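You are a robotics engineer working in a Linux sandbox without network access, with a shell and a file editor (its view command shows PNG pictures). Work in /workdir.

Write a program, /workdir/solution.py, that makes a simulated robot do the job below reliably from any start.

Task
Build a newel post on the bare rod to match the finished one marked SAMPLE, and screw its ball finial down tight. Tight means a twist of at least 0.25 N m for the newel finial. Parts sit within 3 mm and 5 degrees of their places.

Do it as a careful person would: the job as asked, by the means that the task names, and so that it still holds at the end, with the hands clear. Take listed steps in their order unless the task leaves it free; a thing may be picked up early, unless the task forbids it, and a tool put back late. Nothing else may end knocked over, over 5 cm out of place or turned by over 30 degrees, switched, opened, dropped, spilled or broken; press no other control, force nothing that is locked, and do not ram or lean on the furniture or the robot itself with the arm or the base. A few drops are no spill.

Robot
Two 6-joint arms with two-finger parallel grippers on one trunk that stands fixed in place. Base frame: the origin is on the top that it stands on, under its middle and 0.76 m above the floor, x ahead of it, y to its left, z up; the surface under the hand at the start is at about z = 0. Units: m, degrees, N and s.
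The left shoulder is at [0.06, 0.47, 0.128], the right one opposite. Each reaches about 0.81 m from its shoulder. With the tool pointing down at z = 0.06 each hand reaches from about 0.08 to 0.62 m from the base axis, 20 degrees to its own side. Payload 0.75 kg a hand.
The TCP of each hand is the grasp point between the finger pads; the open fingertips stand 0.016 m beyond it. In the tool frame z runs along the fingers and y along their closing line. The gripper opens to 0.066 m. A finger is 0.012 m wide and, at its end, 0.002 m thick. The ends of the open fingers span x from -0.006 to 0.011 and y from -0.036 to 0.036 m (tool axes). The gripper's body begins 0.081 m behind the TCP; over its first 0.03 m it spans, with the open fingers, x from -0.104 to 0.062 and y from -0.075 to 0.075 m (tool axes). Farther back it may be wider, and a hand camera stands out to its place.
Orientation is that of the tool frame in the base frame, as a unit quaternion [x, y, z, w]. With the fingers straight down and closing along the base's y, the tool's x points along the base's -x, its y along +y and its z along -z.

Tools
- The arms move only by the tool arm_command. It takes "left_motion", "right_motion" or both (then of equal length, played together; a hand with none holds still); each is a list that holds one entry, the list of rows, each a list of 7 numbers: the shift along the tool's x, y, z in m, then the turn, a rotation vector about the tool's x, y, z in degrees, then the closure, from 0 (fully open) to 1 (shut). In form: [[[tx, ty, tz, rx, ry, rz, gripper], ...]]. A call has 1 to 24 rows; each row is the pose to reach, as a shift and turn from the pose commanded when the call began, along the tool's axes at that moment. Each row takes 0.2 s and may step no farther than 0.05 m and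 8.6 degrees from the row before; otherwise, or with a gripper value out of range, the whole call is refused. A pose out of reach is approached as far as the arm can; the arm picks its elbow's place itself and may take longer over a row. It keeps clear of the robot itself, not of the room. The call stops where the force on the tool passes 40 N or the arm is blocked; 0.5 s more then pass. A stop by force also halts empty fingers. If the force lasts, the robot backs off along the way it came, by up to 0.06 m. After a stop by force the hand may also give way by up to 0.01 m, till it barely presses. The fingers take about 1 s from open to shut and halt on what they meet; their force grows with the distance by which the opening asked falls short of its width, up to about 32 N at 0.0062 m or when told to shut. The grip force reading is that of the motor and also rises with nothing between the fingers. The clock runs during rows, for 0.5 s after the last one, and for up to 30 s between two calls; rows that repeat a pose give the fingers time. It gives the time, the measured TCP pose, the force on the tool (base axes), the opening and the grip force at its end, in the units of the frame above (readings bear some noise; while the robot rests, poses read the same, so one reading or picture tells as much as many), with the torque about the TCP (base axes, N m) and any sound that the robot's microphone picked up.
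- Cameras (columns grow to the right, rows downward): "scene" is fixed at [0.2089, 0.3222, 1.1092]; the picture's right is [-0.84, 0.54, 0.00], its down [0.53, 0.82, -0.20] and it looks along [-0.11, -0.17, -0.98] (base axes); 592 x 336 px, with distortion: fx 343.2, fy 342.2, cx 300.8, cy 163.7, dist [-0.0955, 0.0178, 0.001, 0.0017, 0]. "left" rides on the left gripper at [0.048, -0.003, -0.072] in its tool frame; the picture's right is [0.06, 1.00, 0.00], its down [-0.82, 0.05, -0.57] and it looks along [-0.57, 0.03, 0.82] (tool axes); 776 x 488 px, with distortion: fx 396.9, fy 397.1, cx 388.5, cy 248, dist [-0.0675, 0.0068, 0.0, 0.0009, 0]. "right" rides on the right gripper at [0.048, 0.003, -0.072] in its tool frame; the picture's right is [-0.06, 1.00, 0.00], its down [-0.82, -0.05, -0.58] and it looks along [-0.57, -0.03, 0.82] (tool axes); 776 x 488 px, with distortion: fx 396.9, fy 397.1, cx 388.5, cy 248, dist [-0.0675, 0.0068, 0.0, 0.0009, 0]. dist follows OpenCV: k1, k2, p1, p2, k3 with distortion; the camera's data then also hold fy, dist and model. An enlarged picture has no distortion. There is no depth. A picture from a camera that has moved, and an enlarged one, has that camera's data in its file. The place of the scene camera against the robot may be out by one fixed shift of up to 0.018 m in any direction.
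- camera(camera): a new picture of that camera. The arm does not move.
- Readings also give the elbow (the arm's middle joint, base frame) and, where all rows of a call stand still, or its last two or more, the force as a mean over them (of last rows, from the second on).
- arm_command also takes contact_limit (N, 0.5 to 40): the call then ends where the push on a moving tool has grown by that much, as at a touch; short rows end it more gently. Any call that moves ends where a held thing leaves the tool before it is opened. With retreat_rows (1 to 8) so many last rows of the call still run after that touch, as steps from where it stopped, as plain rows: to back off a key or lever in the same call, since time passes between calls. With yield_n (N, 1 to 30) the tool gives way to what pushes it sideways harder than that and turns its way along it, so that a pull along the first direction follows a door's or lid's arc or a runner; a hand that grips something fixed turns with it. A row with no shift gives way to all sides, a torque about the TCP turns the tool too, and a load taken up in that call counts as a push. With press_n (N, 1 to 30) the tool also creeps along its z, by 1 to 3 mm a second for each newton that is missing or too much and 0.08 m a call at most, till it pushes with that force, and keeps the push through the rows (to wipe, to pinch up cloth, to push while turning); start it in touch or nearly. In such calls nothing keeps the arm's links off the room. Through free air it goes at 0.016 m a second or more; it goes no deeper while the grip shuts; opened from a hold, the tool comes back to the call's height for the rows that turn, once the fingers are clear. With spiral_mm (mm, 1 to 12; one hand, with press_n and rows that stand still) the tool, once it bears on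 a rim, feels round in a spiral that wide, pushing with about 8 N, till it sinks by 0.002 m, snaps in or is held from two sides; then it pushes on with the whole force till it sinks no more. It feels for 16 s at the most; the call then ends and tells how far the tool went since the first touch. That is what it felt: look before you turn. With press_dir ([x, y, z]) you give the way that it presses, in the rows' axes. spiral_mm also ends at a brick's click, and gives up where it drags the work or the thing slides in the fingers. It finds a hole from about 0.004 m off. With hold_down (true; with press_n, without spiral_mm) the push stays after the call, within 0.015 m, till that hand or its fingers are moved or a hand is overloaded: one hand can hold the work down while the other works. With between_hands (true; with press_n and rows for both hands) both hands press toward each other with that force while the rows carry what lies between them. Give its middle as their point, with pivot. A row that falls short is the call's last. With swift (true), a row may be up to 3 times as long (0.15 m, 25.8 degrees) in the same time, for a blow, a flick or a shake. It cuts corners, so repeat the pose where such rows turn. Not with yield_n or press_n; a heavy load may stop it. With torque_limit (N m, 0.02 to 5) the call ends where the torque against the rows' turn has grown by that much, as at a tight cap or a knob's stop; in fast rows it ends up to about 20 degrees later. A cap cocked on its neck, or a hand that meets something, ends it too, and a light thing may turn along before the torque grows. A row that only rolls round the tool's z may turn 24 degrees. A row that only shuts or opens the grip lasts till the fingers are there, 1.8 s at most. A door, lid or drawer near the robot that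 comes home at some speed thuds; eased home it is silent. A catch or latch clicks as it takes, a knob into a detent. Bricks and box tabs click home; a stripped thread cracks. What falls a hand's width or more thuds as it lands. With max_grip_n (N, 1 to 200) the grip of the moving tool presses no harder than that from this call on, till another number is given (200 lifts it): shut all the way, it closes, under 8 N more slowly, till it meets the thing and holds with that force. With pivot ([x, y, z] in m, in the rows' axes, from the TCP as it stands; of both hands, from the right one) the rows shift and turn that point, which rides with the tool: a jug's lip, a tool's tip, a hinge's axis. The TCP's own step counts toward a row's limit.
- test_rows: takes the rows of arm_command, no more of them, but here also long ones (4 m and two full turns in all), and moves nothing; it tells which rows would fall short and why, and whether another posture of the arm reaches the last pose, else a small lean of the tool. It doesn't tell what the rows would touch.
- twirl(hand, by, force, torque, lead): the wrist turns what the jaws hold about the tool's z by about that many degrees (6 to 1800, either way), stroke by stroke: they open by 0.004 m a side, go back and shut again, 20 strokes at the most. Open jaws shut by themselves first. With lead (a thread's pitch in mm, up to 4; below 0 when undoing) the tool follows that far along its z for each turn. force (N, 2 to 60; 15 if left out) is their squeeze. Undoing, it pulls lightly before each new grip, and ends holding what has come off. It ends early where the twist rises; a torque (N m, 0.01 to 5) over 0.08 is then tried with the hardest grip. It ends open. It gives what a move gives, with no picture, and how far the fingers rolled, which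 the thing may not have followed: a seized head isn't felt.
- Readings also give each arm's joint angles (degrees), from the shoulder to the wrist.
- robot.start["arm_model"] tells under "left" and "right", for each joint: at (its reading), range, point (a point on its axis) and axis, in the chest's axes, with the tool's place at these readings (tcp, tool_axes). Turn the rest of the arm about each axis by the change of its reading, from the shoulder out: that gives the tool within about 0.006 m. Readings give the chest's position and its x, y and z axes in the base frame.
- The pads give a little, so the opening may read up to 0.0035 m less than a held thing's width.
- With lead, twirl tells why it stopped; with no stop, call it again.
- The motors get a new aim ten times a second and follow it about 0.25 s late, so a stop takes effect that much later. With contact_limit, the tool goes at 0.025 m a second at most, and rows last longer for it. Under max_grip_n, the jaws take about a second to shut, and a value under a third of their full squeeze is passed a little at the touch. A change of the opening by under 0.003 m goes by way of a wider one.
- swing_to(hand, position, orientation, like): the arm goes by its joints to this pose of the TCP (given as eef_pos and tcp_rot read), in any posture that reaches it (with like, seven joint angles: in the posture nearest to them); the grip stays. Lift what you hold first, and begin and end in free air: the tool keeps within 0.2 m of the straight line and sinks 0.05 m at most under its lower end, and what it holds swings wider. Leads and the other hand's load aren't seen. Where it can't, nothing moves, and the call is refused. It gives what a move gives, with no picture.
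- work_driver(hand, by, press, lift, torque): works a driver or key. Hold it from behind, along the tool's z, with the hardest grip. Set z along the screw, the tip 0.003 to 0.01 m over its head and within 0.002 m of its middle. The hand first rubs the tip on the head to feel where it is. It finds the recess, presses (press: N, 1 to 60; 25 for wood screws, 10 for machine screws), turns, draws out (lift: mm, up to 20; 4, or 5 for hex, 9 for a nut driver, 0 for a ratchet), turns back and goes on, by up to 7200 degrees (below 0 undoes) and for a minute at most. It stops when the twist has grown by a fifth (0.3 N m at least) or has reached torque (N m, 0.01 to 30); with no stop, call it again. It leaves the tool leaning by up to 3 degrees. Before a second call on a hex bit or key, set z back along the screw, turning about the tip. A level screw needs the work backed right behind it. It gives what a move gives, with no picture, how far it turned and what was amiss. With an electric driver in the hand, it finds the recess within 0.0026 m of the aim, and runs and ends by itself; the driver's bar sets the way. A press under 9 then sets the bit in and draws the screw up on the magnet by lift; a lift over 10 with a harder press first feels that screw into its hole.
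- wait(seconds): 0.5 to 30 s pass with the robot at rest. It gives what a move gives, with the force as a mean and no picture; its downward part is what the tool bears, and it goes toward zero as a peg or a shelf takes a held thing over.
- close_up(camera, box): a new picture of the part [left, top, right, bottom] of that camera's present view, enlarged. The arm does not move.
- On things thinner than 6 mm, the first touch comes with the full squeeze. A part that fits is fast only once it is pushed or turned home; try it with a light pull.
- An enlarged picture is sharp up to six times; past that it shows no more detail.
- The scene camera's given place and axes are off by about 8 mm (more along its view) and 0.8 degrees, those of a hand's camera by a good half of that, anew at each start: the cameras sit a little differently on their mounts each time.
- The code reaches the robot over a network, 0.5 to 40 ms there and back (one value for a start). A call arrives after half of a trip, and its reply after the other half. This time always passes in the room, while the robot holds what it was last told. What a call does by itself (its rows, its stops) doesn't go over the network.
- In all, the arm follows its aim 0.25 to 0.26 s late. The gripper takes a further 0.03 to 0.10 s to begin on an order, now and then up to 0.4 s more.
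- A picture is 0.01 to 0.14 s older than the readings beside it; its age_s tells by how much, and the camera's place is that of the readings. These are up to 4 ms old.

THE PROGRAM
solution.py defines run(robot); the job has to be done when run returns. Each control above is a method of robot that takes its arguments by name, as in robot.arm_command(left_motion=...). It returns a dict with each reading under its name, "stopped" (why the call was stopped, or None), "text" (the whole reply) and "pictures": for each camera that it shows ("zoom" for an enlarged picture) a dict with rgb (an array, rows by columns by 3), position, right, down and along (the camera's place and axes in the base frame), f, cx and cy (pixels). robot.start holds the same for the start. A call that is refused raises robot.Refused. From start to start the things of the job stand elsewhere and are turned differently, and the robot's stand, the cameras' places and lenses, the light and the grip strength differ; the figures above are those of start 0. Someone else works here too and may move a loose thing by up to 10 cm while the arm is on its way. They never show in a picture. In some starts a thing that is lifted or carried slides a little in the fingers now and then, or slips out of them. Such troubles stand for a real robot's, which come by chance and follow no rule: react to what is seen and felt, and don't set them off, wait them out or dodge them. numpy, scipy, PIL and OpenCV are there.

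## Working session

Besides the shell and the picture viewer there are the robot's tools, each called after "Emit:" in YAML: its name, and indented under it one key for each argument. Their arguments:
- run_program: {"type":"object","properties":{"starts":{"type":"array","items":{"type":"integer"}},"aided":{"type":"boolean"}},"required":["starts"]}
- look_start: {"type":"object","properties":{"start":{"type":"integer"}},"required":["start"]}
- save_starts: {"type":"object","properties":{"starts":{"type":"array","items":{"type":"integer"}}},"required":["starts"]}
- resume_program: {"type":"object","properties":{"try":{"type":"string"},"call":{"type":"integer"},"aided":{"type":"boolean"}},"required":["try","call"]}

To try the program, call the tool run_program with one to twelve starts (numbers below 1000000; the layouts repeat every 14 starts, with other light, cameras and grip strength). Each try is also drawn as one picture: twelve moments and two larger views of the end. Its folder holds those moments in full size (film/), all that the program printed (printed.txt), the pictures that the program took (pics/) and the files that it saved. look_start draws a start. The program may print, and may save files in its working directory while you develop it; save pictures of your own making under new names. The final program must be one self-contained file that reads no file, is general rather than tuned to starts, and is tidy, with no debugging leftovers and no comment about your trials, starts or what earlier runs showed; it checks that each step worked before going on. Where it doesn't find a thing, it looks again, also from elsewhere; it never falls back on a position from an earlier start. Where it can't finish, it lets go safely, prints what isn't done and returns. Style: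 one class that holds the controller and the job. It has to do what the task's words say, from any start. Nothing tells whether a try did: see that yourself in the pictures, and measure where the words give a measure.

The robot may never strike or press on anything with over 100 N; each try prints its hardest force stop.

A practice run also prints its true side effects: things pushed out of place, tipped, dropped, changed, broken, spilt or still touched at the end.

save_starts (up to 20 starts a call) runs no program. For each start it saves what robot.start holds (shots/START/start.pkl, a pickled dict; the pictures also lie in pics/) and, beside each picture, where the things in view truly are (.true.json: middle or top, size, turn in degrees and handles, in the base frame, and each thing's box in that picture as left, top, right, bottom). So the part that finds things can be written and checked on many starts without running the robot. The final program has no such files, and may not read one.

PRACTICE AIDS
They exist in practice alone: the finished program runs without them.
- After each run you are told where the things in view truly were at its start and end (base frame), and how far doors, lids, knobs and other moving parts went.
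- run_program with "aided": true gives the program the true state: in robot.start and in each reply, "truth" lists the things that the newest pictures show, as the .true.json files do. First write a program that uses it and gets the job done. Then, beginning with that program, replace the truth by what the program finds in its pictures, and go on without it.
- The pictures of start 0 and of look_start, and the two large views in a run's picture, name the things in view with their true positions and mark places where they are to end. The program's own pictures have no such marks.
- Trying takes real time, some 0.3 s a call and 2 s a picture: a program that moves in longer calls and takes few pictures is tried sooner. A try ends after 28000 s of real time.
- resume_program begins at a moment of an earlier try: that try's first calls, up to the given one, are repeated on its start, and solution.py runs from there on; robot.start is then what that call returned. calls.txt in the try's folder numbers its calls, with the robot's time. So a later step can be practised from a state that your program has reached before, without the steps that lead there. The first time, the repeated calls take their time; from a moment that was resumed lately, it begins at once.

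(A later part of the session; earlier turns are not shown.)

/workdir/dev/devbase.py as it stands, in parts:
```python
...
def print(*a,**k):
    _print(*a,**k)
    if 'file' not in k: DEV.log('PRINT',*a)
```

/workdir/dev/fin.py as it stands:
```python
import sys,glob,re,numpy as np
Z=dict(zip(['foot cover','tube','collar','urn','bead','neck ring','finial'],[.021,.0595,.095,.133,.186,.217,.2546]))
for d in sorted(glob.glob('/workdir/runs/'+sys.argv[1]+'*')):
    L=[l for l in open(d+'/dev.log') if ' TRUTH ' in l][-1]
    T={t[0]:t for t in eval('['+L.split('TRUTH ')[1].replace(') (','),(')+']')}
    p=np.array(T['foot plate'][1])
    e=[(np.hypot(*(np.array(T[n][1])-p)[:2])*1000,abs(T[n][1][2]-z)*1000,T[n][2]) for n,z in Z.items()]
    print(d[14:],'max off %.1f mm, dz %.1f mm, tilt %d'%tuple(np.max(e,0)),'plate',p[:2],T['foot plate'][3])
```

Emit:
run_program:
  starts: [202,203,204,209,210,211,212,213,214,215,216,217]
  aided: true

```text
start 202: the program ran to its end; ended at 687 s after 461 calls; force stops 0; side effects: none; picture: runs/032_start202/film.png
truly, at the start (base frame, m): newel foot plate middle [0.148, -0.023, 0.118], turned -98.0 degrees; newel foot cover middle [0.079, 0.126, 0.026], turned -91.0 degrees; newel tube middle [0.151, 0.285, 0.043], turned -91.0 degrees; newel collar middle [0.021, 0.287, 0.023], turned -91.0 degrees; newel urn middle [0.15, 0.2, 0.045], turned -91.0 degrees; newel bead middle [0.069, 0.221, 0.038], turned -91.0 degrees; newel neck ring middle [0.005, 0.167, 0.023], turned -91.0 degrees; newel finial middle [0.159, 0.115, 0.045], turned -91.0 degrees; gear wheel middle [0.512, -0.521, 0.04], turned -90.0 degrees; cement flake middle [0.394, -0.38, 0.002], turned 29.0 degrees; cement flake middle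 [0.458, -0.39, 0.002], turned 71.0 degrees; cement flake middle [0.448, -0.354, 0.002], turned 48.0 degrees; cement flake middle [0.482, -0.376, 0.002], turned -57.0 degrees; clamp nut middle [0.34, 0.317, 0.03], turned -6.0 degrees; gate clamp middle [0.374, 0.335, 0.026], turned -6.0 degrees; wire end middle [0.461, -0.314, 0.001], turned -47.0 degrees
truly, at the end (base frame, m): 
truly, parts that move: pliers handle turns from 0 (shut) to 32 (open) degrees: 0 at the start, 0 to 0 on the way, 0 at the end
The post is built, and its finial is screwed down with 0.39 N m.
real 1260

start 203: the program ran to its end; ended at 654 s after 451 calls; force stops 0; side effects: none; picture: runs/032_start203/film.png
truly, at the start (base frame, m): newel foot plate middle [0.156, -0.025, 0.118], turned -99.0 degrees; newel foot cover middle [0.098, 0.123, 0.026], turned -89.0 degrees; newel tube middle [0.164, 0.285, 0.043], turned -89.0 degrees; newel collar middle [0.034, 0.282, 0.023], turned -89.0 degrees; newel urn middle [0.166, 0.2, 0.045], turned -89.0 degrees; newel bead middle [0.084, 0.218, 0.038], turned -89.0 degrees; newel neck ring middle [0.022, 0.161, 0.023], turned -89.0 degrees; newel finial middle [0.179, 0.115, 0.045], turned -89.0 degrees; gear wheel middle [0.512, -0.521, 0.04], turned -90.0 degrees; cement flake middle [0.394, -0.38, 0.002], turned 29.0 degrees; cement flake middle [0.458, -0.39, 0.002], turned 71.0 degrees; cement flake middle [0.448, -0.354, 0.002], turned 48.0 degrees; cement flake middle [0.482, -0.376, 0.002], turned -57.0 degrees; wire end middle [0.461, -0.314, 0.001], turned -47.0 degrees; cement flake middle [0.426, -0.3, 0.002], turned 13.0 degrees; rusty plate middle [0.296, -0.332, 0.002], turned -90.0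 degrees
truly, at the end (base frame, m): 
The post is built, and its finial is screwed down with 0.53 N m.
real 1217

start 204: the program ran to its end; ended at 774 s after 506 calls; force stops 0; side effects: none; picture: runs/032_start204/film.png
truly, at the start (base frame, m): newel foot plate middle [0.133, -0.03, 0.118], turned -94.0 degrees; newel foot cover middle [0.077, 0.119, 0.026], turned -89.0 degrees; newel tube middle [0.144, 0.28, 0.043], turned -89.0 degrees; newel collar middle [0.014, 0.277, 0.023], turned -89.0 degrees; newel urn middle [0.146, 0.195, 0.045], turned -89.0 degrees; newel bead middle [0.063, 0.213, 0.038], turned -89.0 degrees; newel neck ring middle [0.001, 0.157, 0.023], turned -89.0 degrees; newel finial middle [0.157, 0.11, 0.045], turned -89.0 degrees; gear wheel middle [0.512, -0.521, 0.04], turned -90.0 degrees; cement flake middle [0.394, -0.38, 0.002], turned 29.0 degrees; cement flake middle [0.458, -0.39, 0.002], turned 71.0 degrees; cement flake middle [0.448, -0.354, 0.002], turned 48.0 degrees; cement flake middle [0.482, -0.376, 0.002], turned -57.0 degrees; wire end middle [0.461, -0.314, 0.001], turned -47.0 degrees; cement flake middle [0.426, -0.3, 0.002], turned 13.0 degrees; rusty plate middle [0.296, -0.332, 0.002], turned -90.0 degrees
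truly, at the end (base frame, m): 
The post is built, and its finial is screwed down with 0.46 N m.
real 1414

start 209: the program ran to its end; ended at 702 s after 470 calls; force stops 0; side effects: none; picture: runs/032_start209/film.png
truly, at the start (base frame, m): 
truly, at the end (base frame, m): newel foot plate middle [0.148, -0.019, 0.118], turned -87.0 degrees; newel foot cover middle [0.149, -0.019, 0.021], turned 125.0 degrees; newel tube middle [0.148, -0.019, 0.059], turned -99.0 degrees; newel collar middle [0.148, -0.02, 0.095], turned 114.0 degrees; newel urn middle [0.148, -0.019, 0.133], turned -110.0 degrees; newel bead middle [0.147, -0.019, 0.186], turned -81.0 degrees; newel neck ring middle [0.148, -0.019, 0.217], turned -93.0 degrees; newel finial middle [0.148, -0.019, 0.255], turned -135.0 degrees; stained base cover middle [0.394, 0.487, 0.014], turned -32.0 degrees; glass clip middle [0.381, 0.454, 0.01], turned -35.0 degrees; gear wheel middle [0.512, -0.521, 0.04], turned -90.0 degrees; gate clamp middle [0.374, 0.335, 0.026], turned -6.0 degrees; end cap middle [0.444, 0.441, 0.009], turned 0.0 degrees; cement flake middle [0.394, -0.38, 0.002], turned 29.0 degrees; ribbed ball middle [0.29, 0.641, 0.035], turned 110.0 degrees; cement flake middle [0.458, -0.39, 0.002], turned 71.0 degrees
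The post is built, and its finial is screwed down with 0.53 N m.
real 1298

start 210: the program ran to its end; ended at 714 s after 486 calls; force stops 0; side effects: none; picture: runs/032_start210/film.png
truly, at the start (base frame, m): newel foot plate middle [0.146, -0.022, 0.118], turned -89.0 degrees; newel foot cover middle [0.087, 0.12, 0.026], turned -90.0 degrees; newel tube middle [0.156, 0.28, 0.043], turned -90.0 degrees; newel collar middle [0.026, 0.279, 0.023], turned -90.0 degrees; newel urn middle [0.157, 0.195, 0.045], turned -90.0 degrees; newel bead middle [0.074, 0.214, 0.038], turned -90.0 degrees; newel neck ring middle [0.012, 0.159, 0.023], turned -90.0 degrees; newel finial middle [0.167, 0.11, 0.045], turned -90.0 degrees; gear wheel middle [0.512, -0.521, 0.04], turned -90.0 degrees; cement flake middle [0.394, -0.38, 0.002], turned 29.0 degrees; cement flake middle [0.458, -0.39, 0.002], turned 71.0 degrees; cement flake middle [0.448, -0.354, 0.002], turned 48.0 degrees; clamp nut middle [0.34, 0.317, 0.03], turned -6.0 degrees; cement flake middle [0.482, -0.376, 0.002], turned -57.0 degrees; gate clamp middle [0.374, 0.335, 0.026], turned -6.0 degrees; stone chip middle [0.304, 0.342, 0.004], turned -27.0 degrees
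truly, at the end (base frame, m): 
Setback: the tube slipped out of the fingers.
The post is built, and its finial is screwed down with 0.49 N m.
real 1349

start 211: the program ran to its end; ended at 695 s after 476 calls; force stops 0; side effects: none; picture: runs/032_start211/film.png
truly, at the start (base frame, m): newel foot plate middle [0.139, -0.016, 0.118], turned -84.0 degrees; newel foot cover middle [0.09, 0.125, 0.026], turned -90.0 degrees; newel tube middle [0.16, 0.285, 0.043], turned -90.0 degrees; newel collar middle [0.03, 0.285, 0.023], turned -90.0 degrees; newel urn middle [0.16, 0.2, 0.045], turned -90.0 degrees; newel bead middle [0.078, 0.22, 0.038], turned -90.0 degrees; newel neck ring middle [0.015, 0.165, 0.023], turned -90.0 degrees; newel finial middle [0.17, 0.115, 0.045], turned -90.0 degrees; gear wheel middle [0.512, -0.521, 0.04], turned -90.0 degrees; cement flake middle [0.394, -0.38, 0.002], turned 29.0 degrees; cement flake middle [0.458, -0.39, 0.002], turned 71.0 degrees; cement flake middle [0.448, -0.354, 0.002], turned 48.0 degrees; cement flake middle [0.487, -0.335, 0.002], turned 35.0 degrees; wire end middle [0.461, -0.314, 0.001], turned -47.0 degrees; cement flake middle [0.426, -0.3, 0.002], turned 13.0 degrees; rusty plate middle [0.296, -0.332, 0.002], turned -90.0 degrees
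truly, at the end (base frame, m): 
Setback: the bead isn't where it was.
The post is built, and its finial is screwed down with 0.44 N m.
real 1329

start 212: the program ran to its end; ended at 677 s after 462 calls; force stops 0; side effects: none; picture: runs/032_start212/film.png
truly, at the start (base frame, m): 
truly, at the end (base frame, m): 
The post is built, and its finial is screwed down with 0.41 N m.
real 1262

start 213: the program ran to its end; ended at 685 s after 442 calls; force stops 0; side effects: none; picture: runs/032_start213/film.png
truly, at the start (base frame, m): newel foot plate middle [0.139, -0.037, 0.118], turned -95.0 degrees; newel foot cover middle [0.09, 0.13, 0.026], turned -81.0 degrees; newel tube middle [0.133, 0.299, 0.043], turned -81.0 degrees; newel collar middle [0.005, 0.279, 0.023], turned -81.0 degrees; newel urn middle [0.147, 0.216, 0.045], turned -81.0 degrees; newel bead middle [0.063, 0.222, 0.038], turned -81.0 degrees; newel neck ring middle [0.01, 0.158, 0.023], turned -81.0 degrees; newel finial middle [0.171, 0.133, 0.045], turned -81.0 degrees; gear wheel middle [0.512, -0.521, 0.04], turned -90.0 degrees; cement flake middle [0.394, -0.38, 0.002], turned 29.0 degrees; cement flake middle [0.458, -0.39, 0.002], turned 71.0 degrees; cement flake middle [0.448, -0.354, 0.002], turned 48.0 degrees; cement flake middle [0.482, -0.376, 0.002], turned -57.0 degrees; cement flake middle [0.487, -0.335, 0.002], turned 35.0 degrees; wire end middle [0.461, -0.314, 0.001], turned -47.0 degrees; cement flake middle [0.426, -0.3, 0.002], turned 13.0 degrees
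truly, at the end (base frame, m): 
truly, parts that move: pliers handle turns from 0 (shut) to 32 (open) degrees: 0 at the start, 0 to 0 on the way, 0 at the end
The post is built, and its finial is screwed down with 0.52 N m.
real 1321

start 214: the program ran to its end; ended at 684 s after 458 calls; force stops 0; side effects: none; picture: runs/032_start214/film.png
truly, at the start (base frame, m): newel foot plate middle [0.132, -0.032, 0.118], turned -88.0 degrees; newel foot cover middle [0.095, 0.136, 0.026], turned -83.0 degrees; newel tube middle [0.143, 0.303, 0.043], turned -83.0 degrees; newel collar middle [0.014, 0.286, 0.023], turned -83.0 degrees; newel urn middle [0.154, 0.219, 0.045], turned -83.0 degrees; newel bead middle [0.07, 0.228, 0.038], turned -83.0 degrees; newel neck ring middle [0.015, 0.166, 0.023], turned -83.0 degrees; newel finial middle [0.175, 0.136, 0.045], turned -83.0 degrees; gear wheel middle [0.512, -0.521, 0.04], turned -90.0 degrees; cement flake middle [0.394, -0.38, 0.002], turned 29.0 degrees; cement flake middle [0.458, -0.39, 0.002], turned 71.0 degrees; gate clamp middle [0.374, 0.335, 0.026], turned -6.0 degrees; clamp nut middle [0.34, 0.317, 0.03], turned -6.0 degrees; glass clip middle [0.381, 0.454, 0.01], turned -35.0 degrees; cement flake middle [0.448, -0.354, 0.002], turned 48.0 degrees; cement flake middle [0.482, -0.376, 0.002], turned -57.0 degrees
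truly, at the end (base frame, m): 
The post is built, and its finial is screwed down with 0.42 N m.
real 1275

start 215: the program ran to its end; ended at 820 s after 550 calls; force stops 0; side effects: none; picture: runs/032_start215/film.png
truly, at the start (base frame, m): newel foot plate middle [0.156, -0.011, 0.118], turned -90.0 degrees; newel foot cover middle [0.09, 0.125, 0.026], turned -90.0 degrees; newel tube middle [0.16, 0.285, 0.043], turned -90.0 degrees; newel collar middle [0.03, 0.285, 0.023], turned -90.0 degrees; newel urn middle [0.16, 0.2, 0.045], turned -90.0 degrees; newel bead middle [0.078, 0.22, 0.038], turned -90.0 degrees; newel neck ring middle [0.015, 0.165, 0.023], turned -90.0 degrees; newel finial middle [0.17, 0.115, 0.045], turned -90.0 degrees; gear wheel middle [0.512, -0.521, 0.04], turned -90.0 degrees; cement flake middle [0.394, -0.38, 0.002], turned 29.0 degrees; cement flake middle [0.458, -0.39, 0.002], turned 71.0 degrees; cement flake middle [0.448, -0.354, 0.002], turned 48.0 degrees; cement flake middle [0.482, -0.376, 0.002], turned -57.0 degrees; cement flake middle [0.487, -0.335, 0.002], turned 35.0 degrees; wire end middle [0.461, -0.314, 0.001], turned -47.0 degrees; cement flake middle [0.426, -0.3, 0.002], turned 13.0 degrees
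truly, at the end (base frame, m): 
The post is built, and its finial is screwed down with 0.45 N m.
real 1496

start 216: the program ran to its end; ended at 678 s after 460 calls; force stops 0; side effects: none; picture: runs/032_start216/film.png
truly, at the start (base frame, m): 
truly, at the end (base frame, m): 
The post is built, and its finial is screwed down with 0.53 N m.
real 1250

start 217: the program ran to its end; ended at 721 s after 482 calls; force stops 0; side effects: none; picture: runs/032_start217/film.png
truly, at the start (base frame, m): newel foot plate middle [0.156, -0.025, 0.118], turned -99.0 degrees; newel foot cover middle [0.098, 0.123, 0.026], turned -89.0 degrees; newel tube middle [0.164, 0.285, 0.043], turned -89.0 degrees; newel collar middle [0.034, 0.282, 0.023], turned -89.0 degrees; newel urn middle [0.166, 0.2, 0.045], turned -89.0 degrees; newel bead middle [0.084, 0.218, 0.038], turned -89.0 degrees; newel neck ring middle [0.022, 0.161, 0.023], turned -89.0 degrees; newel finial middle [0.179, 0.115, 0.045], turned -89.0 degrees; gear wheel middle [0.512, -0.521, 0.04], turned -90.0 degrees; cement flake middle [0.394, -0.38, 0.002], turned 29.0 degrees; cement flake middle [0.458, -0.39, 0.002], turned 71.0 degrees; clamp nut middle [0.34, 0.317, 0.03], turned -6.0 degrees; gate clamp middle [0.374, 0.335, 0.026], turned -6.0 degrees; cement flake middle [0.448, -0.354, 0.002], turned 48.0 degrees; cement flake middle [0.482, -0.376, 0.002], turned -57.0 degrees; clamp nut middle [0.383, 0.306, 0.016], turned 176.0 degrees
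truly, at the end (base frame, m): 
truly, parts that move: pliers handle turns from 0 (shut) to 32 (open) degrees: 0 at the start, 0 to 0 on the way, 0 at the end
Setback: the collar isn't where it was.
Setback: the urn slipped out of the fingers.
The post is built, and its finial is screwed down with 0.44 N m.
real 1313
```

```bash
cd /workdir; python3 dev/fin.py 032; for d in runs/032_*; do echo "## $(basename $d)"; awk '/===== tighten/{p=1} p' $d/dev.log | grep -E "run_down>sweep|BALL|MOVED foot|TWIST" | grep -B1 -A12 -E "'swift': False.*stopped" | sed 's/tighten>//; s/(the readings.*//; s/run_down>//; s/{.swift.: False, .torque_limit.: 0.15}//; s/ F \[[^]]*\]//; s/(right hand).*//; s/(left hand).*//; s/^[0-9]* //' | cut -c1-110 | awk '/TWIST/{printf "%s ",$2; next} {print}'; echo; done 2>&1 | head -120
```

```text
032_start202 max off 1.4 mm, dz 0.5 mm, tilt 0 plate [ 0.148 -0.023] -98.0
032_start203 max off 1.0 mm, dz 0.5 mm, tilt 0 plate [ 0.156 -0.027] -100.0
032_start204 max off 1.0 mm, dz 0.5 mm, tilt 0 plate [ 0.083 -0.098] -92.0
032_start209 max off 1.0 mm, dz 0.5 mm, tilt 0 plate [ 0.148 -0.019] -87.0
032_start210 max off 1.0 mm, dz 0.5 mm, tilt 0 plate [ 0.147 -0.023] -90.0
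032_start211 max off 1.0 mm, dz 0.5 mm, tilt 0 plate [ 0.139 -0.017] -85.0
032_start212 max off 0.0 mm, dz 0.5 mm, tilt 0 plate [ 0.134 -0.023] -90.0
032_start213 max off 1.0 mm, dz 0.5 mm, tilt 0 plate [ 0.139 -0.038] -95.0
032_start214 max off 1.0 mm, dz 0.5 mm, tilt 0 plate [ 0.132 -0.032] -88.0
032_start215 max off 1.0 mm, dz 0.5 mm, tilt 0 plate [ 0.097 -0.042] -90.0
032_start216 max off 1.0 mm, dz 0.5 mm, tilt 0 plate [ 0.149 -0.025] -99.0
032_start217 max off 1.0 mm, dz 0.5 mm, tilt 0 plate [ 0.156 -0.026] -99.0
## 032_start202
-0.03 tighten>sweep r t 655.9 p [145.5 -21.2 267.7] az -139 lean -0.2 Mz -0.27 w 45.6 14.6  stopped in row 19 
BALL [145.5 -21.  226.5] [(-116.0, 0.225), (-98.0, 0.0)]
0.06 0.30 0.34 0.44 0.45 
## 032_start203
-0.01 tighten>sweep r t 626.7 p [160.6 -23.3 267. ] az -1 lean 0.1 Mz -0.16 w 46.1 14.4  stopped in row 12 
BALL [159.1 -23.5 227.2] [(-150.0, 0.225), (-99.0, 0.0)]
0.04 0.50 0.57 
## 032_start204
-0.04 tighten>sweep r t 742.7 p [ 84.9 -93.7 268.5] az -123 lean -0.6 Mz -0.28 w 46.7 14.4  stopped in row 8 
BALL [ 84.8 -93.3 226.4] [(-137.0, 0.225), (-92.0, 0.0)]
0.03 0.39 0.39 0.41 0.49 
## 032_start209
0.00 tighten>sweep r t 673.4 p [145.2 -16.3 267.5] az -53 lean -0.5 Mz -0.27 w 45.6 15.7  stopped in row 5 
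BALL [145.1 -17.  225.9] [(-129.0, 0.225), (-86.0, 0.0)]
0.01 0.45 0.54 
## 032_start210
-0.08 tighten>sweep r t 686.4 p [149.9 -18.4 267.9] az -66 lean -0.4 Mz -0.33 w 45.5 13.9  stopped in row 7 
BALL [149.7 -18.2 226.5] [(-143.0, 0.225), (-89.0, 0.0)]
0.02 0.35 0.46 0.51 
## 032_start211
-0.04 tighten>sweep r t 666.2 p [140.3 -16.3 268.7] az -79 lean -0.8 Mz -0.26 w 45.4 13.6  stopped in row 8 
BALL [140.2 -16.4 225.9] [(-131.0, 0.225), (-84.0, 0.0)]
0.01 0.41 0.23 0.46 0.45 
## 032_start212
-0.04 tighten>sweep r t 649.6 p [132.9 -20.  267.6] az -90 lean -0.4 Mz -0.22 w 45.4 15.4  stopped in row 10 
BALL [132.9 -19.2 226.9] [(-142.0, 0.225), (-90.0, 0.0)]
0.07 0.27 0.47 0.48 
## 032_start213
0.02 tighten>sweep r t 647.3 p [144.1 -39.7 268.2] az -66 lean -10.0 Mz -0.24 w 46.4 14.4  stopped in row 21 
BALL [143.6 -39.6 226.7] [(-99.0, 0.225), (-95.0, 0.0)]
0.01 0.09 0.14 0.11 0.16 0.23 0.26 0.37 0.35 0.48 0.53 
## 032_start214
0.03 tighten>sweep r t 647.5 p [137.1 -33.6 265.5] az -68 lean -9.8 Mz -0.2 w 45.8 14.3  stopped in row 19 
BALL [136.3 -32.  225.5] [(-119.0, 0.225), (-88.0, 0.0)]
-0.00 0.15 0.17 0.23 0.19 0.32 0.36 0.35 0.47 0.42 
## 032_start215
0.04 tighten>sweep r t 787.1 p [ 90.1 -43.2 268.6] az 178 lean 10.2 Mz -0.27 w 45.8 12.6  stopped in row 5 
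BALL [ 91.1 -43.2 227.9] [(-159.0, 0.225), (-90.0, 0.0)]
0.03 0.25 0.35 0.28 0.33 0.44 0.48 
## 032_start216
-0.06 tighten>sweep r t 651.6 p [145.2 -20.1 266.8] az -62 lean -0.4 Mz -0.36 w 45.8 15.4  stopped in row 7 
BALL [145.3 -20.5 225.7] [(-139.0, 0.225), (-98.0, 0.0)]
0.04 0.45 0.57 
## 032_start217
-0.06 tighten>sweep r t 691.2 p [159.4 -23.5 269.6] az -57 lean -0.4 Mz -0.25 w 46.4 13.7  stopped in row 21 
BALL [159.7 -23.5 226.5] [(-119.0, 0.225), (-99.0, 0.0)]
-0.01 0.35 0.40 0.43 
```

```bash
cd /workdir && for d in runs/032_* runs/031_*; do grep TRUTH $d/dev.log | tail -1 | python3 -c "
import sys,re
l=sys.stdin.read(); m=dict((n,float(y)) for n,y in re.findall(r\"\('([a-z ]+)', \[[^]]*\], \d+, (-?[\d.]+)\)\",l)); print(int((m['finial']-m['foot plate']+180)%360-180),end=' ')"; done; echo
```

```text
-32 -56 -57 -48 -61 -54 -62 -41 -64 -91 -45 -30 -50 -46 -49 -44 -55 -38 -83 -58 -56 -52 -52 -43 
```

```bash
cd /workdir && cat src/b_vision.py
```

```text
# ---------------------------------------------------------------- vision

def make_view(picture, position=None, axes=None, rgb=None):
    """A picture with its lens and the camera's pose; `blind` marks what the robot itself hides."""
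    if axes is None:
        position = np.array(picture["position"], float)
        axes = np.stack([picture["right"], picture["down"], picture["along"]], 1)
        axes = Rotation.from_matrix(axes).as_matrix()
    if rgb is None:
        rgb = np.asarray(picture["rgb"], np.float32)
        rgb = rgb * np.float32(140 / max(np.percentile(rgb, 70), 20))
    smooth = cv2.GaussianBlur(rgb, (0, 0), 0.9)
    return SimpleNamespace(
        rgb=rgb, position=position, axes=axes, blind=np.zeros(rgb.shape[:2], np.uint8), heeded=1, fields={},
        focal=np.array([picture["f"], picture.get("fy", picture["f"])]),
        centre=np.array([picture["cx"], picture["cy"]]),
        dist=np.array(picture.get("dist", np.zeros(5)), float),
        gradient=[cv2.Sobel(smooth, -1, *order, ksize=3) / 8 for order in ((1, 0), (0, 1))])


def ignore_backdrop(view, backdrop):
    """Heed only those edges of a view that lie where it differs from an earlier one of the same scene."""
    now, before = (cv2.GaussianBlur(picture.rgb, (0, 0), 1.5) + 5 for picture in (view, backdrop))
    change = np.abs(now - np.median(now / before, axis=(0, 1)) * before).max(2)
    slope = np.hypot(*backdrop.gradient).max(2)
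    changed = (change > 5 + cv2.dilate(slope, np.ones((5, 5)))).astype(np.uint8)
    changed = cv2.dilate(cv2.morphologyEx(changed, cv2.MORPH_OPEN, np.ones((3, 3))), np.ones((11, 11)))
    view.heeded, view.fields = changed[..., None], {}
    view.gradient = [gradient * view.heeded for gradient in view.gradient]


def project(view, points):
    local = (points - view.position) @ view.axes
    flat = np.clip(local[..., :2] / np.maximum(local[..., 2:], 1e-4), -1.6, 1.6)
    x, y = flat[..., 0], flat[..., 1]
    k1, k2, p1, p2 = view.dist[:4]
    r2 = x * x + y * y
    scale = 1 + k1 * r2 + k2 * r2 * r2
    bent = np.stack([x * scale + 2 * p1 * x * y + p2 * (r2 + 2 * x * x),
                     y * scale + p1 * (r2 + 2 * y * y) + 2 * p2 * x * y], -1)
    return bent * view.focal + view.centre


def sample(image, pixels, outside=0):
    """The image's values at an array of pixel positions."""
    flat = pixels.reshape(-1, 2).astype(np.float32)
    padded = np.vstack([flat, np.zeros((-len(flat) % 1024, 2), np.float32)]).reshape(-1, 1024, 2)
    values = cv2.remap(image, padded, None, cv2.INTER_LINEAR, borderValue=[outside] * 4)
    return values.reshape(-1, *image.shape[2:])[:len(flat)].reshape(*pixels.shape[:-1], *image.shape[2:])


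def is_visible(view, pixels):
    return sample(view.blind, pixels, outside=1) == 0


def mask_post(view, foot, stack):
    """Mark the part of a view that the parts on a rod hide."""
    rims = np.vstack([circle_edges(foot + height * UP, POST_RADIUS, 12) for height in (0, top_of(stack))])
    cv2.fillConvexPoly(view.blind, cv2.convexHull(project(view, rims[:, :3]).astype(np.int32)), 1)


def brassiness(rgb):
    """1 for the deep yellow of brass, 0 for steel and wood."""
    red, green, blue = np.moveaxis(rgb, -1, 0)
    return np.clip(((np.minimum(red, 1.3 * green) - blue) / (red + green + blue + 30) - 0.21) / 0.06, 0, 1)


def edge_field(rgb, blur):
    """The picture's edges as vectors of length up to 1, whatever their contrast.

    A vector points at twice the angle of the edge's normal, so that it doesn't matter which
    side of the edge is the brighter.
    """
    def doubled_slope(width):
        smooth = cv2.GaussianBlur(rgb, (0, 0), width)
        slope = (cv2.Sobel(smooth, -1, 1, 0, ksize=3) + 1j * cv2.Sobel(smooth, -1, 0, 1, ksize=3)) / 8
        return (slope * slope).sum(2)

    sharp, soft = doubled_slope(blur), doubled_slope(3 * blur)
    nearby = cv2.dilate(np.abs(sharp), np.ones((2 * int(blur + 0.8) + 1,) * 2))
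    field = sharp / (0.8 * nearby + 2 * np.abs(soft) + 20 / blur**2)
    return np.dstack([field.real, field.imag]).astype(np.float32)


def level_grid(centre, half, step, height):
    ticks = np.arange(-half, half + step / 2, step)
    x, y = np.meshgrid(centre[0] + ticks, centre[1] + ticks)
    return np.dstack([x, y, np.full_like(x, height)])


def circle_edges(centre, radius, count):
    """Points and tangents of a level circle."""
    angle = (np.arange(count) + 0.5) * 2 * np.pi / count
    out = np.stack([np.cos(angle), np.sin(angle), 0 * angle], 1)
    return np.hstack([np.asarray(centre) + radius * out, np.cross(UP, out)])


def line_edges(start, end, count):
    start, end = np.asarray(start, float), np.asarray(end, float)
    points = start + (np.arange(count)[:, None] + 0.5) / count * (end - start)
    return np.hstack([points, np.tile(unit(end - start), (count, 1))])


def plate_edges():
    corners = np.array([[1, 1], [-1, 1], [-1, -1], [1, -1], [1, 1]])
    sides = [line_edges([*a, PLATE_TOP], [*b, PLATE_TOP], 20)
             for a, b in zip(PLATE_HALF * corners, PLATE_HALF * corners[1:])]
    bolts = [circle_edges([*c, PLATE_TOP], BOLT_RADIUS, 16) for c in BOLT_OFFSET * corners[:4]]
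    return np.vstack(sides + bolts)


def rod_edges(camera, bare_from):
    """The flanks and the tip of the rod, as seen from a camera placed in the plate's axes, and their weights.

    The flanks count for less the more the camera looks along them.
    """
    distance = np.hypot(*camera[:2])
    spread = np.degrees(np.arccos(min(ROD_RADIUS / distance, 1)))
    feet = [ROD_RADIUS * heading(bearing(camera) + side * spread) for side in (-1, 1)]
    count = int(min(6 + 120 * (ROD_TOP - bare_from), 1 + 400 * distance))
    flanks = [line_edges(foot + (bare_from + 0.003) * UP, foot + (ROD_TOP - 0.001) * UP, count) for foot in feet]
    weights = np.r_[np.full(2 * count, 0.5 / max(count, 15)), np.full(24, 1 / 24)]
    return np.vstack(flanks + [circle_edges(ROD_TOP * UP, ROD_TIP_RADIUS, 24)]), weights


def part_edges(part, camera, spacing=0.003):
    """The silhouette and the crisp circles that a camera sees of a part, all in the part's axes."""
    outline = np.vstack([[0, part.outline[0, 1]], part.outline, [0, part.height]])
    runs = np.diff(outline, axis=0)
    normals = unit(runs[:, ::-1] * [1, -1])
    distance, toward = np.hypot(*camera[:2]), bearing(camera)
    least = 0.013 / np.linalg.norm(camera - part.height * UP)
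    edges = [circle_edges(height * UP, radius, int(max(6.3 * radius, least) / spacing)) for radius, height in part.circles]
    for (radius, height), run, (out, up), before, ahead in zip(outline[1:], runs[1:], normals[1:], normals, runs):
        if (ahead[0] * run[1] - ahead[1] * run[0] > 0
                and all(np.hypot(radius - r, height - z) > 0.001 for r, z in part.circles)):
            corner = circle_edges(height * UP, radius, int(6.3 * radius / spacing))
            sight = np.stack([corner[:, :2] @ camera[:2] / radius - radius, 0 * corner[:, 0] + camera[2] - height], 1)
            edges.append(corner[(sight @ before) * (sight @ [out, up]) < 0])
        grazing = (radius * out - (camera[2] - height) * up) / (distance * out + 1e-9)
        if abs(grazing) < 1:
            for side in (-1, 1):
                flank = heading(toward + side * np.degrees(np.arccos(grazing)))
                edges.append(line_edges(radius * flank + height * UP, (radius + run[0]) * flank + (height + run[1]) * UP,
                                        round(np.hypot(*run) / spacing)))
    return unhidden(np.vstack(edges), part, camera)


def unhidden(edges, part, camera):
    """The edges that the part doesn't hide from the camera."""
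    rays = edges[:, None, :3] + np.geomspace(0.001, 0.25, 24)[:, None] * unit(camera - edges[:, None, :3])
    solid = np.interp(rays[..., 2], part.outline[:, 1], part.outline[:, 0], left=0, right=0) - 0.0003
    return edges[np.all(np.linalg.norm(rays[..., :2], axis=2) > solid, axis=1)]


def finger_edges(opening):
    outlines = [FINGER_OUTLINE * [1, side, 1] + [0, side * opening / 2, 0] for side in (-1, 1)]
    return np.vstack([line_edges(a, b, 14) for outline in outlines for a, b in zip(outline, outline[1:])])


def placed(edges, position, axes):
    return np.hstack([edges[:, :3] @ axes.T + position, edges[:, 3:] @ axes.T])


def edge_pixels(view, edges):
    """Where the edges lie in the picture, and their normals there."""
    pixels = project(view, edges[:, :3])
    along = unit(project(view, edges[:, :3] + 1e-4 * edges[:, 3:]) - pixels)
    return pixels, along[:, ::-1] * [1, -1]


def match_edges(view, pixels, normals, reach):
    """The offset along each normal to the best edge within reach, and whether there is one."""
    offsets = np.arange(-reach - 3, reach + 3.01, 0.25)
    probes = pixels[:, None] + offsets[:, None] * normals[:, None]
    probes = probes + np.multiply.outer([-1.3, 0, 1.3], normals[:, None, ::-1] * [1, -1])
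    dx, dy = (sample(gradient, probes).mean(0) for gradient in view.gradient)
    nx, ny = normals[:, None, :1], normals[:, None, 1:]
    across = np.linalg.norm(dx * nx + dy * ny, axis=2)
    aligned = across > 1.5 * np.linalg.norm(dy * nx - dx * ny, axis=2)
    centre = across[:, 12:-12]
    peak = (centre >= across[:, 11:-13]) & (centre > across[:, 13:-11]) & aligned[:, 12:-12]
    crispness = centre - (across[:, :-24] + across[:, 24:]) / 3
    offsets = offsets[12:-12]
    worth = peak * np.sqrt(np.clip(crispness - 1, 0, 20)) * np.exp(-(offsets / reach) ** 2)
    return offsets[worth.argmax(1)], worth.max(1) > 0


def fit_pose(view, model, position, axes, position_doubt, angle_doubt, reaches=(6, 4, 3, 2, 2), pivot=None):
    """Move a model until its edges lie on the picture's. The doubts say how far it may go.

    The model is a function of the camera's place in the model's axes. The result's `support`
    is the share of the visible edges that the picture confirms.
    """
    pivot = np.zeros(3) if pivot is None else pivot
    doubt = np.r_[np.broadcast_to(position_doubt, 3), np.broadcast_to(angle_doubt, 3)]

    def pose(x):
        moved = from_rotvec(x[3:] * doubt[3:]) @ axes
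        return position + x[:3] * doubt[:3] + (axes - moved) @ pivot, moved

    def misfit(x):
        origin, moved = pose(x)
        error = ((project(view, points @ moved.T + origin) - targets) * normals).sum(1)
        soft = np.sign(error) * np.sqrt(np.log1p((error / scale) ** 2)) * scale
        return np.r_[soft / 1.2, x]

    x = np.zeros(6)
    for reach in reaches:
        origin, moved = pose(x)
        edges = model((view.position - origin) @ moved)
        pixels, normals = edge_pixels(view, placed(edges, origin, moved))
        visible = is_visible(view, pixels)
        offsets, found = match_edges(view, pixels, normals, reach)
        found &= visible
        points, normals, scale = edges[found, :3], normals[found], reach / 3
        targets = pixels[found] + offsets[found, None] * normals
        x = least_squares(misfit, x, diff_step=None, max_nfev=12).x
    origin, moved = pose(x)
    confirmed = found & (np.abs(offsets) < 1.3)
    return SimpleNamespace(position=origin, axes=moved, confirmed=confirmed, visible=visible,
                           support=confirmed.sum() / max(visible.sum(), 0.4 * len(visible)))


def best_fit(fits):
    return max(fits, key=lambda fit: fit.support)


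def edge_agreement(view, edges, points, blur=1.5):
    """How well the picture bears out each edge, from -1 to 1, if it is moved to these points."""
    if blur not in view.fields:
        view.fields[blur] = edge_field(view.rgb, blur) * (view.blind == 0)[..., None] * view.heeded
    _, normals = edge_pixels(view, edges)
    wanted = (normals[:, 0] + 1j * normals[:, 1]) ** 2
    found = sample(view.fields[blur], project(view, points))
    return found[..., 0] * wanted.real + found[..., 1] * wanted.imag


def best_shift(view, edges, shifts, blur=1.5):
    """Of these shifts of the edges, the one that suits the picture best, with its score."""
    scores = edge_agreement(view, edges, edges[:, :3] + shifts[:, None], blur).mean(1)
    return shifts[scores.argmax()], scores.max()


def fit_part(view, part, position, search, depth):
    """Fit a standing part to a view, within `search` sideways and `depth` up or down."""
    def shifted(start, half, step, blur):
        count = 2 * int(half / step) + 1
        edges = placed(part_edges(part, view.position - start, 0.004), start, np.eye(3))
        shift, score = best_shift(view, edges, box_points((-half, half), (-half, half), (0, 0), (count, count, 1)), blur)
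        return score, start + shift

    sight = position + part.grip * UP - view.position
    pixel = np.linalg.norm(sight) / view.focal[0]
    if search > 20 * pixel:
        position = shifted(position, search, 3 * pixel, 3.0)[1]
    swell = depth * part.radius / np.linalg.norm(sight) / pixel
    rises = np.linspace(-depth, depth, 2 * int(np.ceil(swell / 2)) + 1)
    guesses = [shifted(position + rise * sight / sight[2], min(search, 20 * pixel), 1.5 * pixel, 1.5) for rise in rises]
    fits = [fit_pose(view, lambda camera: part_edges(part, camera), start, np.eye(3), (0.003, 0.003, 0.002), (0.3, 0.3, 0.01), (3, 2, 2))
            for _, start in sorted(guesses, key=lambda guess: -guess[0])[:3]]
    return best_fit(fits)


def on_floor(view, part, position, floor):
    """Where a part would stand on a floor of this height, with its crown at the same place in the picture."""
    sight = position + part.crown * UP - view.position
    return position + (floor - position[2]) * sight / sight[2]


def fit_standing(view, part, guess, search):
    """Fit a part that stands on the board or, if the picture clearly says so, on the bench."""
    board, bench = (fit_part(view, part, on_floor(view, part, guess, floor), search, 0.003) for floor in (BOARD_TOP, 0))
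    return bench if bench.support > board.support + 0.1 else board


def fit_crown(view, part, crown):
    """Fit the top face of a part, or its ball, to a view from above, however the rest of it is tilted."""
    if part.circles:
        radius = part.outline[-1, 0]
        part = turned_part([(radius, part.height - 0.0001), (radius, part.height)], part.circles, part.height)
    fit = fit_part(view, part, crown - part.crown * UP, 0.001, 0.001)
    if fit.support < 0.7:
        fit = best_fit([fit, fit_part(view, part, crown - part.crown * UP, 0.012, 0.008)])
    fit.position = fit.position + part.crown * fit.axes[:, 2]
    return fit


def rod_lean(view, plate, stack, half):
    """The small rotation of a fitted plate that puts its rod, which ends at its tip, on the picture's."""
    edges, weights = rod_edges((view.position - plate.position) @ plate.axes, top_of(stack))
    flanks = edges[edges[:, 2] < ROD_TOP - 1e-6, :2][[0, -1]]
    beyond = [line_edges([*flank, ROD_TOP + 0.005], [*flank, ROD_TOP + 0.02], 5) for flank in flanks]
    edges, weights = np.vstack([edges, *beyond]), np.r_[weights, np.full(10, -0.04)]
    shifts = level_grid([0, 0], half, 0.0005, 0).reshape(-1, 3)
    standing = placed(edges, plate.position, plate.axes)
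    points = standing[:, :3] + shifts[:, None] * edges[:, 2:3] / ROD_TOP
    shift = shifts[(edge_agreement(view, standing, points) @ weights).argmax()]
    return from_rotvec(np.degrees(np.cross(UP, shift) / ROD_TOP))


def fit_post(view, position, axes, stack, doubt):
    """Fit the plate and its rod to a view, tilting them by about `doubt` degrees at the most.

    The result's `tip` is the top of the rod, and it has a support for the plate and for the rod.
    """
    def plate_model(camera):
        return unhidden(plate_edges(), stacked(stack), camera)

    edges = placed(plate_model((view.position - position) @ axes), position, axes)
    shift, _ = best_shift(view, edges, level_grid([0, 0], 0.02, 0.001, 0).reshape(-1, 3))
    plate = best_fit(fit_pose(view, plate_model, start, axes, (0.03, 0.03, 0.007 * doubt), (doubt, doubt, 4),
                              (8, 6, 4, 3)) for start in (position, position + shift))
    axes = rod_lean(view, plate, stack, min(0.008 * doubt, 0.016)) @ plate.axes
    rod, weights = rod_edges((view.position - plate.position) @ axes, top_of(stack))
    fit = fit_pose(view, lambda camera: np.vstack([plate_model(camera), rod]), plate.position, axes,
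                   (0.01, 0.01, 0.007 * doubt), (doubt / 2, doubt / 2, 2), (4, 3, 2, 2))
    fit.rod_support = np.average(fit.confirmed[-len(rod):], weights=weights)
    fit.plate_support, fit.tip = plate.support, fit.position + ROD_TOP * fit.axes[:, 2]
    return fit


def peaks(scores, count, spacing):
    """The indices of the highest places of a map, at least `spacing` cells apart."""
    tops = scores >= cv2.dilate(scores, np.ones((2 * spacing + 1,) * 2))
    return sorted(zip(*np.nonzero(tops & (scores > 0))), key=lambda cell: -scores[cell])[:count]


def search_plates(view, centre, half):
    """The two most plate-like places within `half` of the centre, as (position, yaw)."""
    step, size = 0.002, 56
    grid = level_grid(centre, half + size * step, step, PLATE_TOP)
    pixels = project(view, grid)
    seen = cv2.erode(is_visible(view, pixels).astype(np.uint8), np.ones((5, 5)))
    field = edge_field(sample(view.rgb, pixels), 1.2) * seen[..., None]
    poses, maps = list(itertools.product(range(0, 90, 3), (0.96, 1.0, 1.04))), []
    for yaw, scale in poses:
        edges = placed(plate_edges(), np.zeros(3), turn("z", yaw))
        cells = np.round(edges[:, :2] * scale / step).astype(int) + size
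        wanted = -(edges[:, 3] + 1j * edges[:, 4]) ** 2
        template = np.zeros((2 * size + 1, 2 * size + 1, 2), np.float32)
        np.add.at(template, (cells[:, 1], cells[:, 0]), np.stack([wanted.real, wanted.imag], 1))
        maps.append(cv2.matchTemplate(field, template, cv2.TM_CCORR))
    best = np.argmax(maps, axis=0)
    return [(grid[row + size, column + size] * [1, 1, 0], poses[best[row, column]][0])
            for row, column in peaks(np.max(maps, axis=0), 2, 30)]


def is_post(fit):
    return fit.support > 0.6 and fit.rod_support > 0.55


def is_plate(fit):
    return fit.plate_support > 0.6


def find_post(view, centre, half, stack, doubt, proof=is_post):
    """The fit of the plate whose rod carries this stack, or None if the view doesn't show it."""
    fits = (fit_post(view, position, turn("z", yaw), stack, doubt) for position, yaw in search_plates(view, centre, half))
    return next(filter(proof, fits), None)


def find_plates(view, centre, half):
    """The fits of the plates near the centre, whatever stands on them."""
    fits = [fit_pose(view, lambda camera: plate_edges(), position, turn("z", yaw), 0.02, 1, (8, 6, 4, 3))
            for position, yaw in search_plates(view, centre, half)]
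    return [fit for fit in fits if fit.support > 0.6]


def find_label(view, centre, half):
    """The middle of the sample's red label, if it lies within `half` of the centre."""
    step = 0.002
    grid = level_grid(centre, half, step, PLATE_TOP)
    red, green, blue = np.moveaxis(sample(view.rgb, project(view, grid)), -1, 0)
    mask = ((red > 2.2 * np.maximum(green, blue)) & (red > 70)).astype(np.uint8)
    count, labels = cv2.connectedComponents(cv2.morphologyEx(mask, cv2.MORPH_CLOSE, np.ones((7, 7))))
    blobs = [grid[labels == label] for label in range(1, count)]
    blobs = [blob for blob in blobs if 0.0004 < len(blob) * step**2 < 0.0025]
    return max(blobs, key=len).mean(0) * [1, 1, 0] if blobs else None


def warmth(view):
    """How much redder than the bench each pixel is: below -0.1 for steel that mirrors the ceiling."""
    if "warmth" not in view.fields:
        smooth = cv2.GaussianBlur(view.rgb, (0, 0), 1.5) + 8
        ratio = np.log(smooth[..., 0] / smooth[..., 2])
        view.fields["warmth"] = ratio - np.median(ratio[(view.blind == 0) & (smooth.mean(2) > 70)])
    return view.fields["warmth"]


def steel_share(view, part, position):
    """The share of a standing part's top that has the colour of steel, seen from above."""
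    top = sample(warmth(view), project(view, circle_edges(position + part.height * UP, 0.0105, 24)[:, :3]))
    return np.mean(top < -0.04)


def evidence_for(view, part, position):
    """The length of the part's edges that a view from above bears out, less what it belies."""
    spacing = 0.002
    edges = placed(part_edges(part, view.position - position, spacing), position, np.eye(3))
    edges = edges[is_visible(view, project(view, edges[:, :3]))]
    length = spacing * (edge_agreement(view, edges, edges[:, :3], 1.0) - 0.2).sum()
    if not part.circles:
        length = (length + 0.04) * np.clip(2 * glint(view, part, position) - 0.2, 0, 1)
    if not part.brass:
        length *= np.clip((steel_share(view, part, position) - 0.4) / 0.3, 0, 1)
    return length * colour_match(view, part, position, (0.6, 0.75, 0.9, 1.0, 1.1))


def glint(view, part, position):
    """From 0 to 1, how clearly the middle of a polished ball mirrors a lamp while its rim stays dull."""
    rings = np.stack([circle_edges(position + part.grip * UP, share * part.radius, 40)[:, :3]
                      for share in (0.1, 0.2, 0.3, 0.4, 0.5, 0.8)])
    light = sample(view.rgb, project(view, rings)).mean(2)
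    return np.clip(light[:-1].max() / (np.percentile(light[-1], 80) + 1) - 1, 0, 1)


def colour_match(view, part, position, radii=(0.6, 0.75, 0.9)):
    """From 1 where the part's body shows the colour of its metal to 0 where it shows the other's."""
    sight = unit(view.position - position)
    across = unit(np.cross(sight, heading(30)))
    ring = circle_edges(np.zeros(3), part.radius, 40)[:, :2] @ [across, np.cross(sight, across)]
    points = position + part.grip * UP + np.multiply.outer(radii, ring)
    brass = brassiness(sample(view.rgb, project(view, points))).mean(1).max()
    return np.clip(brass / 0.4 if part.brass else (0.6 - brass) / 0.3, 0, 1)


def find_parts(view, centres, reach, taken):
    """The evidence for each named part within reach of its centre, and its place. Some places are taken."""
    spots, claims, names = list(taken), {}, list(centres)
    for name, centre in centres.items():
        part, grid = PARTS[name], level_grid(centre, reach, 0.002, BOARD_TOP)
        rings = np.vstack([circle_edges(height * UP, radius, 20)
                           for radius, height in part.circles[:2] + [(part.radius, part.grip)]])
        scores = edge_agreement(view, placed(rings, centre, np.eye(3)), grid[:, :, None] + rings[:, :3]).mean(2)
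        scores *= np.linalg.norm((grid - centre)[..., :2], axis=2) < reach
        for cell in peaks(scores.astype(np.float32), 12, 12):
            claim = locate_part(view, part, grid[cell])
            spot = next((i for i, place in enumerate(spots) if level_distance(place, claim[1]) < 0.03), len(spots))
            if spot == len(spots):
                spots.append(claim[1])
            if claim[0] > claims.get((name, spot), [0])[0]:
                claims[name, spot] = claim
    free = range(len(taken), len(spots))
    table = np.array([[claims.get((name, spot), [0])[0] for spot in free] for name in names], ndmin=2)
    return {names[row]: claims[names[row], free[column]]
            for row, column in zip(*linear_sum_assignment(table, maximize=True)) if table[row, column] > FAINT}


def locate_part(view, part, guess):
    """The evidence for a part near the guess, on the board or on the bench, and its place on the board."""
    def matched(place):
        edges = placed(part_edges(part, view.position - place), place, np.eye(3))
        return place + best_shift(view, edges, level_grid([0, 0], 0.004, 0.0005, 0).reshape(-1, 3), 1.0)[0]

    places = [matched(on_floor(view, part, guess, floor)) for floor in (BOARD_TOP, 0)]
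    return max(evidence_for(view, part, place) for place in places), places[0]


def read_order(view, foot, axes):
    """The order of the parts on a finished post, by the outline and the colour at every height."""
    names = [name for name in PARTS if name != FINIAL]
    camera = (view.position - foot) @ axes

    @functools.cache
    def merit(name, below):
        part, height = PARTS[name], top_of(below) * UP
        edges = part_edges(turned_part(part.outline, [], 0.0), camera - height, 0.001)
        across = np.abs(edges[:, :3] @ unit(np.cross(UP, camera))) > 0.9 * np.hypot(*edges[:, :2].T)
        flanks = placed(edges[across], foot + axes @ height, axes)
        agreement = edge_agreement(view, flanks, flanks[:, :3]).mean()
        front = box_points((0, 0), (-0.008, 0.008), (0.003, part.height - 0.003), (1, 5, 9)) + height
        front = (front + [0.8 * part.radius, 0, 0]) @ (axes @ turn("z", bearing(camera))).T + foot
        brass = brassiness(sample(view.rgb, project(view, front))).mean()
        return part.height * (agreement + 0.5 * (brass if part.brass else -brass))

    best = max(itertools.permutations(names),
               key=lambda order: sum(merit(name, frozenset(order[:i])) for i, name in enumerate(order)))
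    return [*best, FINIAL]


def fit_sample(view, plate):
    """The order of the parts on a finished post, and the share of its outline that then fits."""
    ball, top = PARTS[FINIAL], top_of(PARTS) - PARTS[FINIAL].height
    seat = plate.position + top * plate.axes[:, 2]
    edges = placed(part_edges(ball, view.position - seat), seat, np.eye(3))
    shift, _ = best_shift(view, edges, np.outer(np.linspace(-0.012, 0.012, 49), view.axes[:, 0]))
    axes = from_rotvec(np.degrees(np.cross(UP, shift)) / top) @ plate.axes
    order = read_order(view, plate.position, axes)
    fit = fit_pose(view, lambda camera: np.vstack([plate_edges(), part_edges(stacked(order), camera)]),
                   plate.position, axes, 0.005, 1, (4, 3, 2))
    return order, fit.confirmed[len(plate_edges()):].mean()


def side_axes(view, point):
    """Level toward the camera, level across its sight, and up, as the rows of a matrix."""
    toward = unit((view.position - point) * [1, 1, 0])
    return np.stack([toward, np.cross(UP, toward), UP])


def side_shifts(view, point, half, step):
    """Shifts across the sight of a camera that looks from the side."""
    count = 2 * int(half / step) + 1
    return box_points((0, 0), (-half, half), (-half, half), (1, count, count)) @ side_axes(view, point)


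def fit_tip(view, tip, stack, search):
    """Fit the top of the post to an enlarged view from the side. Its `position` is the tip's."""
    shoulder = max(THREAD_START, top_of(stack))
    thread = [(0.0045, shoulder + 0.0001), (0.0045, ROD_TOP - 0.002), (ROD_TIP_RADIUS, ROD_TOP - 0.0018),
              (ROD_TIP_RADIUS, ROD_TOP)]
    post = turned_part(np.vstack([stacked(stack).outline[:-1], [(ROD_RADIUS, shoulder)], thread]),
                       [(ROD_RADIUS, THREAD_START), (ROD_TIP_RADIUS, ROD_TOP)], 0.0)

    def top(camera):
        edges = part_edges(post, camera + ROD_TOP * UP, 0.001)
        return placed(edges[edges[:, 2] > ROD_TOP - 0.042], -ROD_TOP * UP, np.eye(3))

    edges = placed(top(view.position - tip), tip, np.eye(3))
    shifts = [best_shift(view, edges, side_shifts(view, tip, half, 0.0003))[0] for half in {0.003, search}]
    return best_fit(fit_pose(view, top, tip + shift, np.eye(3), 0.0005, 0.2, (4, 3)) for shift in shifts)


def fit_from_side(view, part, position, axes, slide, tilt):
    """Fit a part to an enlarged view from the side, if it may have slid and tilted this far."""
    middle, toward = part.crown * UP, side_axes(view, position)[0]
    shifts, guesses = side_shifts(view, position, slide, 0.0005), []
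    for angle in np.arange(-tilt, tilt + 0.1, 2):
        tilted = from_rotvec(angle * toward) @ axes
        start = position + (axes - tilted) @ middle
        edges = placed(part_edges(part, (view.position - start) @ tilted, 0.002), start, tilted)
        shift, score = best_shift(view, edges, shifts, 2.0)
        guesses.append((score - 0.002 * abs(angle) - 3 * np.linalg.norm(shift), start + shift, tilted))
    _, start, tilted = max(guesses, key=lambda guess: guess[0])
    return fit_pose(view, lambda camera: part_edges(part, camera, 0.0015), start, tilted,
                    0.001, 0.7, (5, 4, 3), middle)
```

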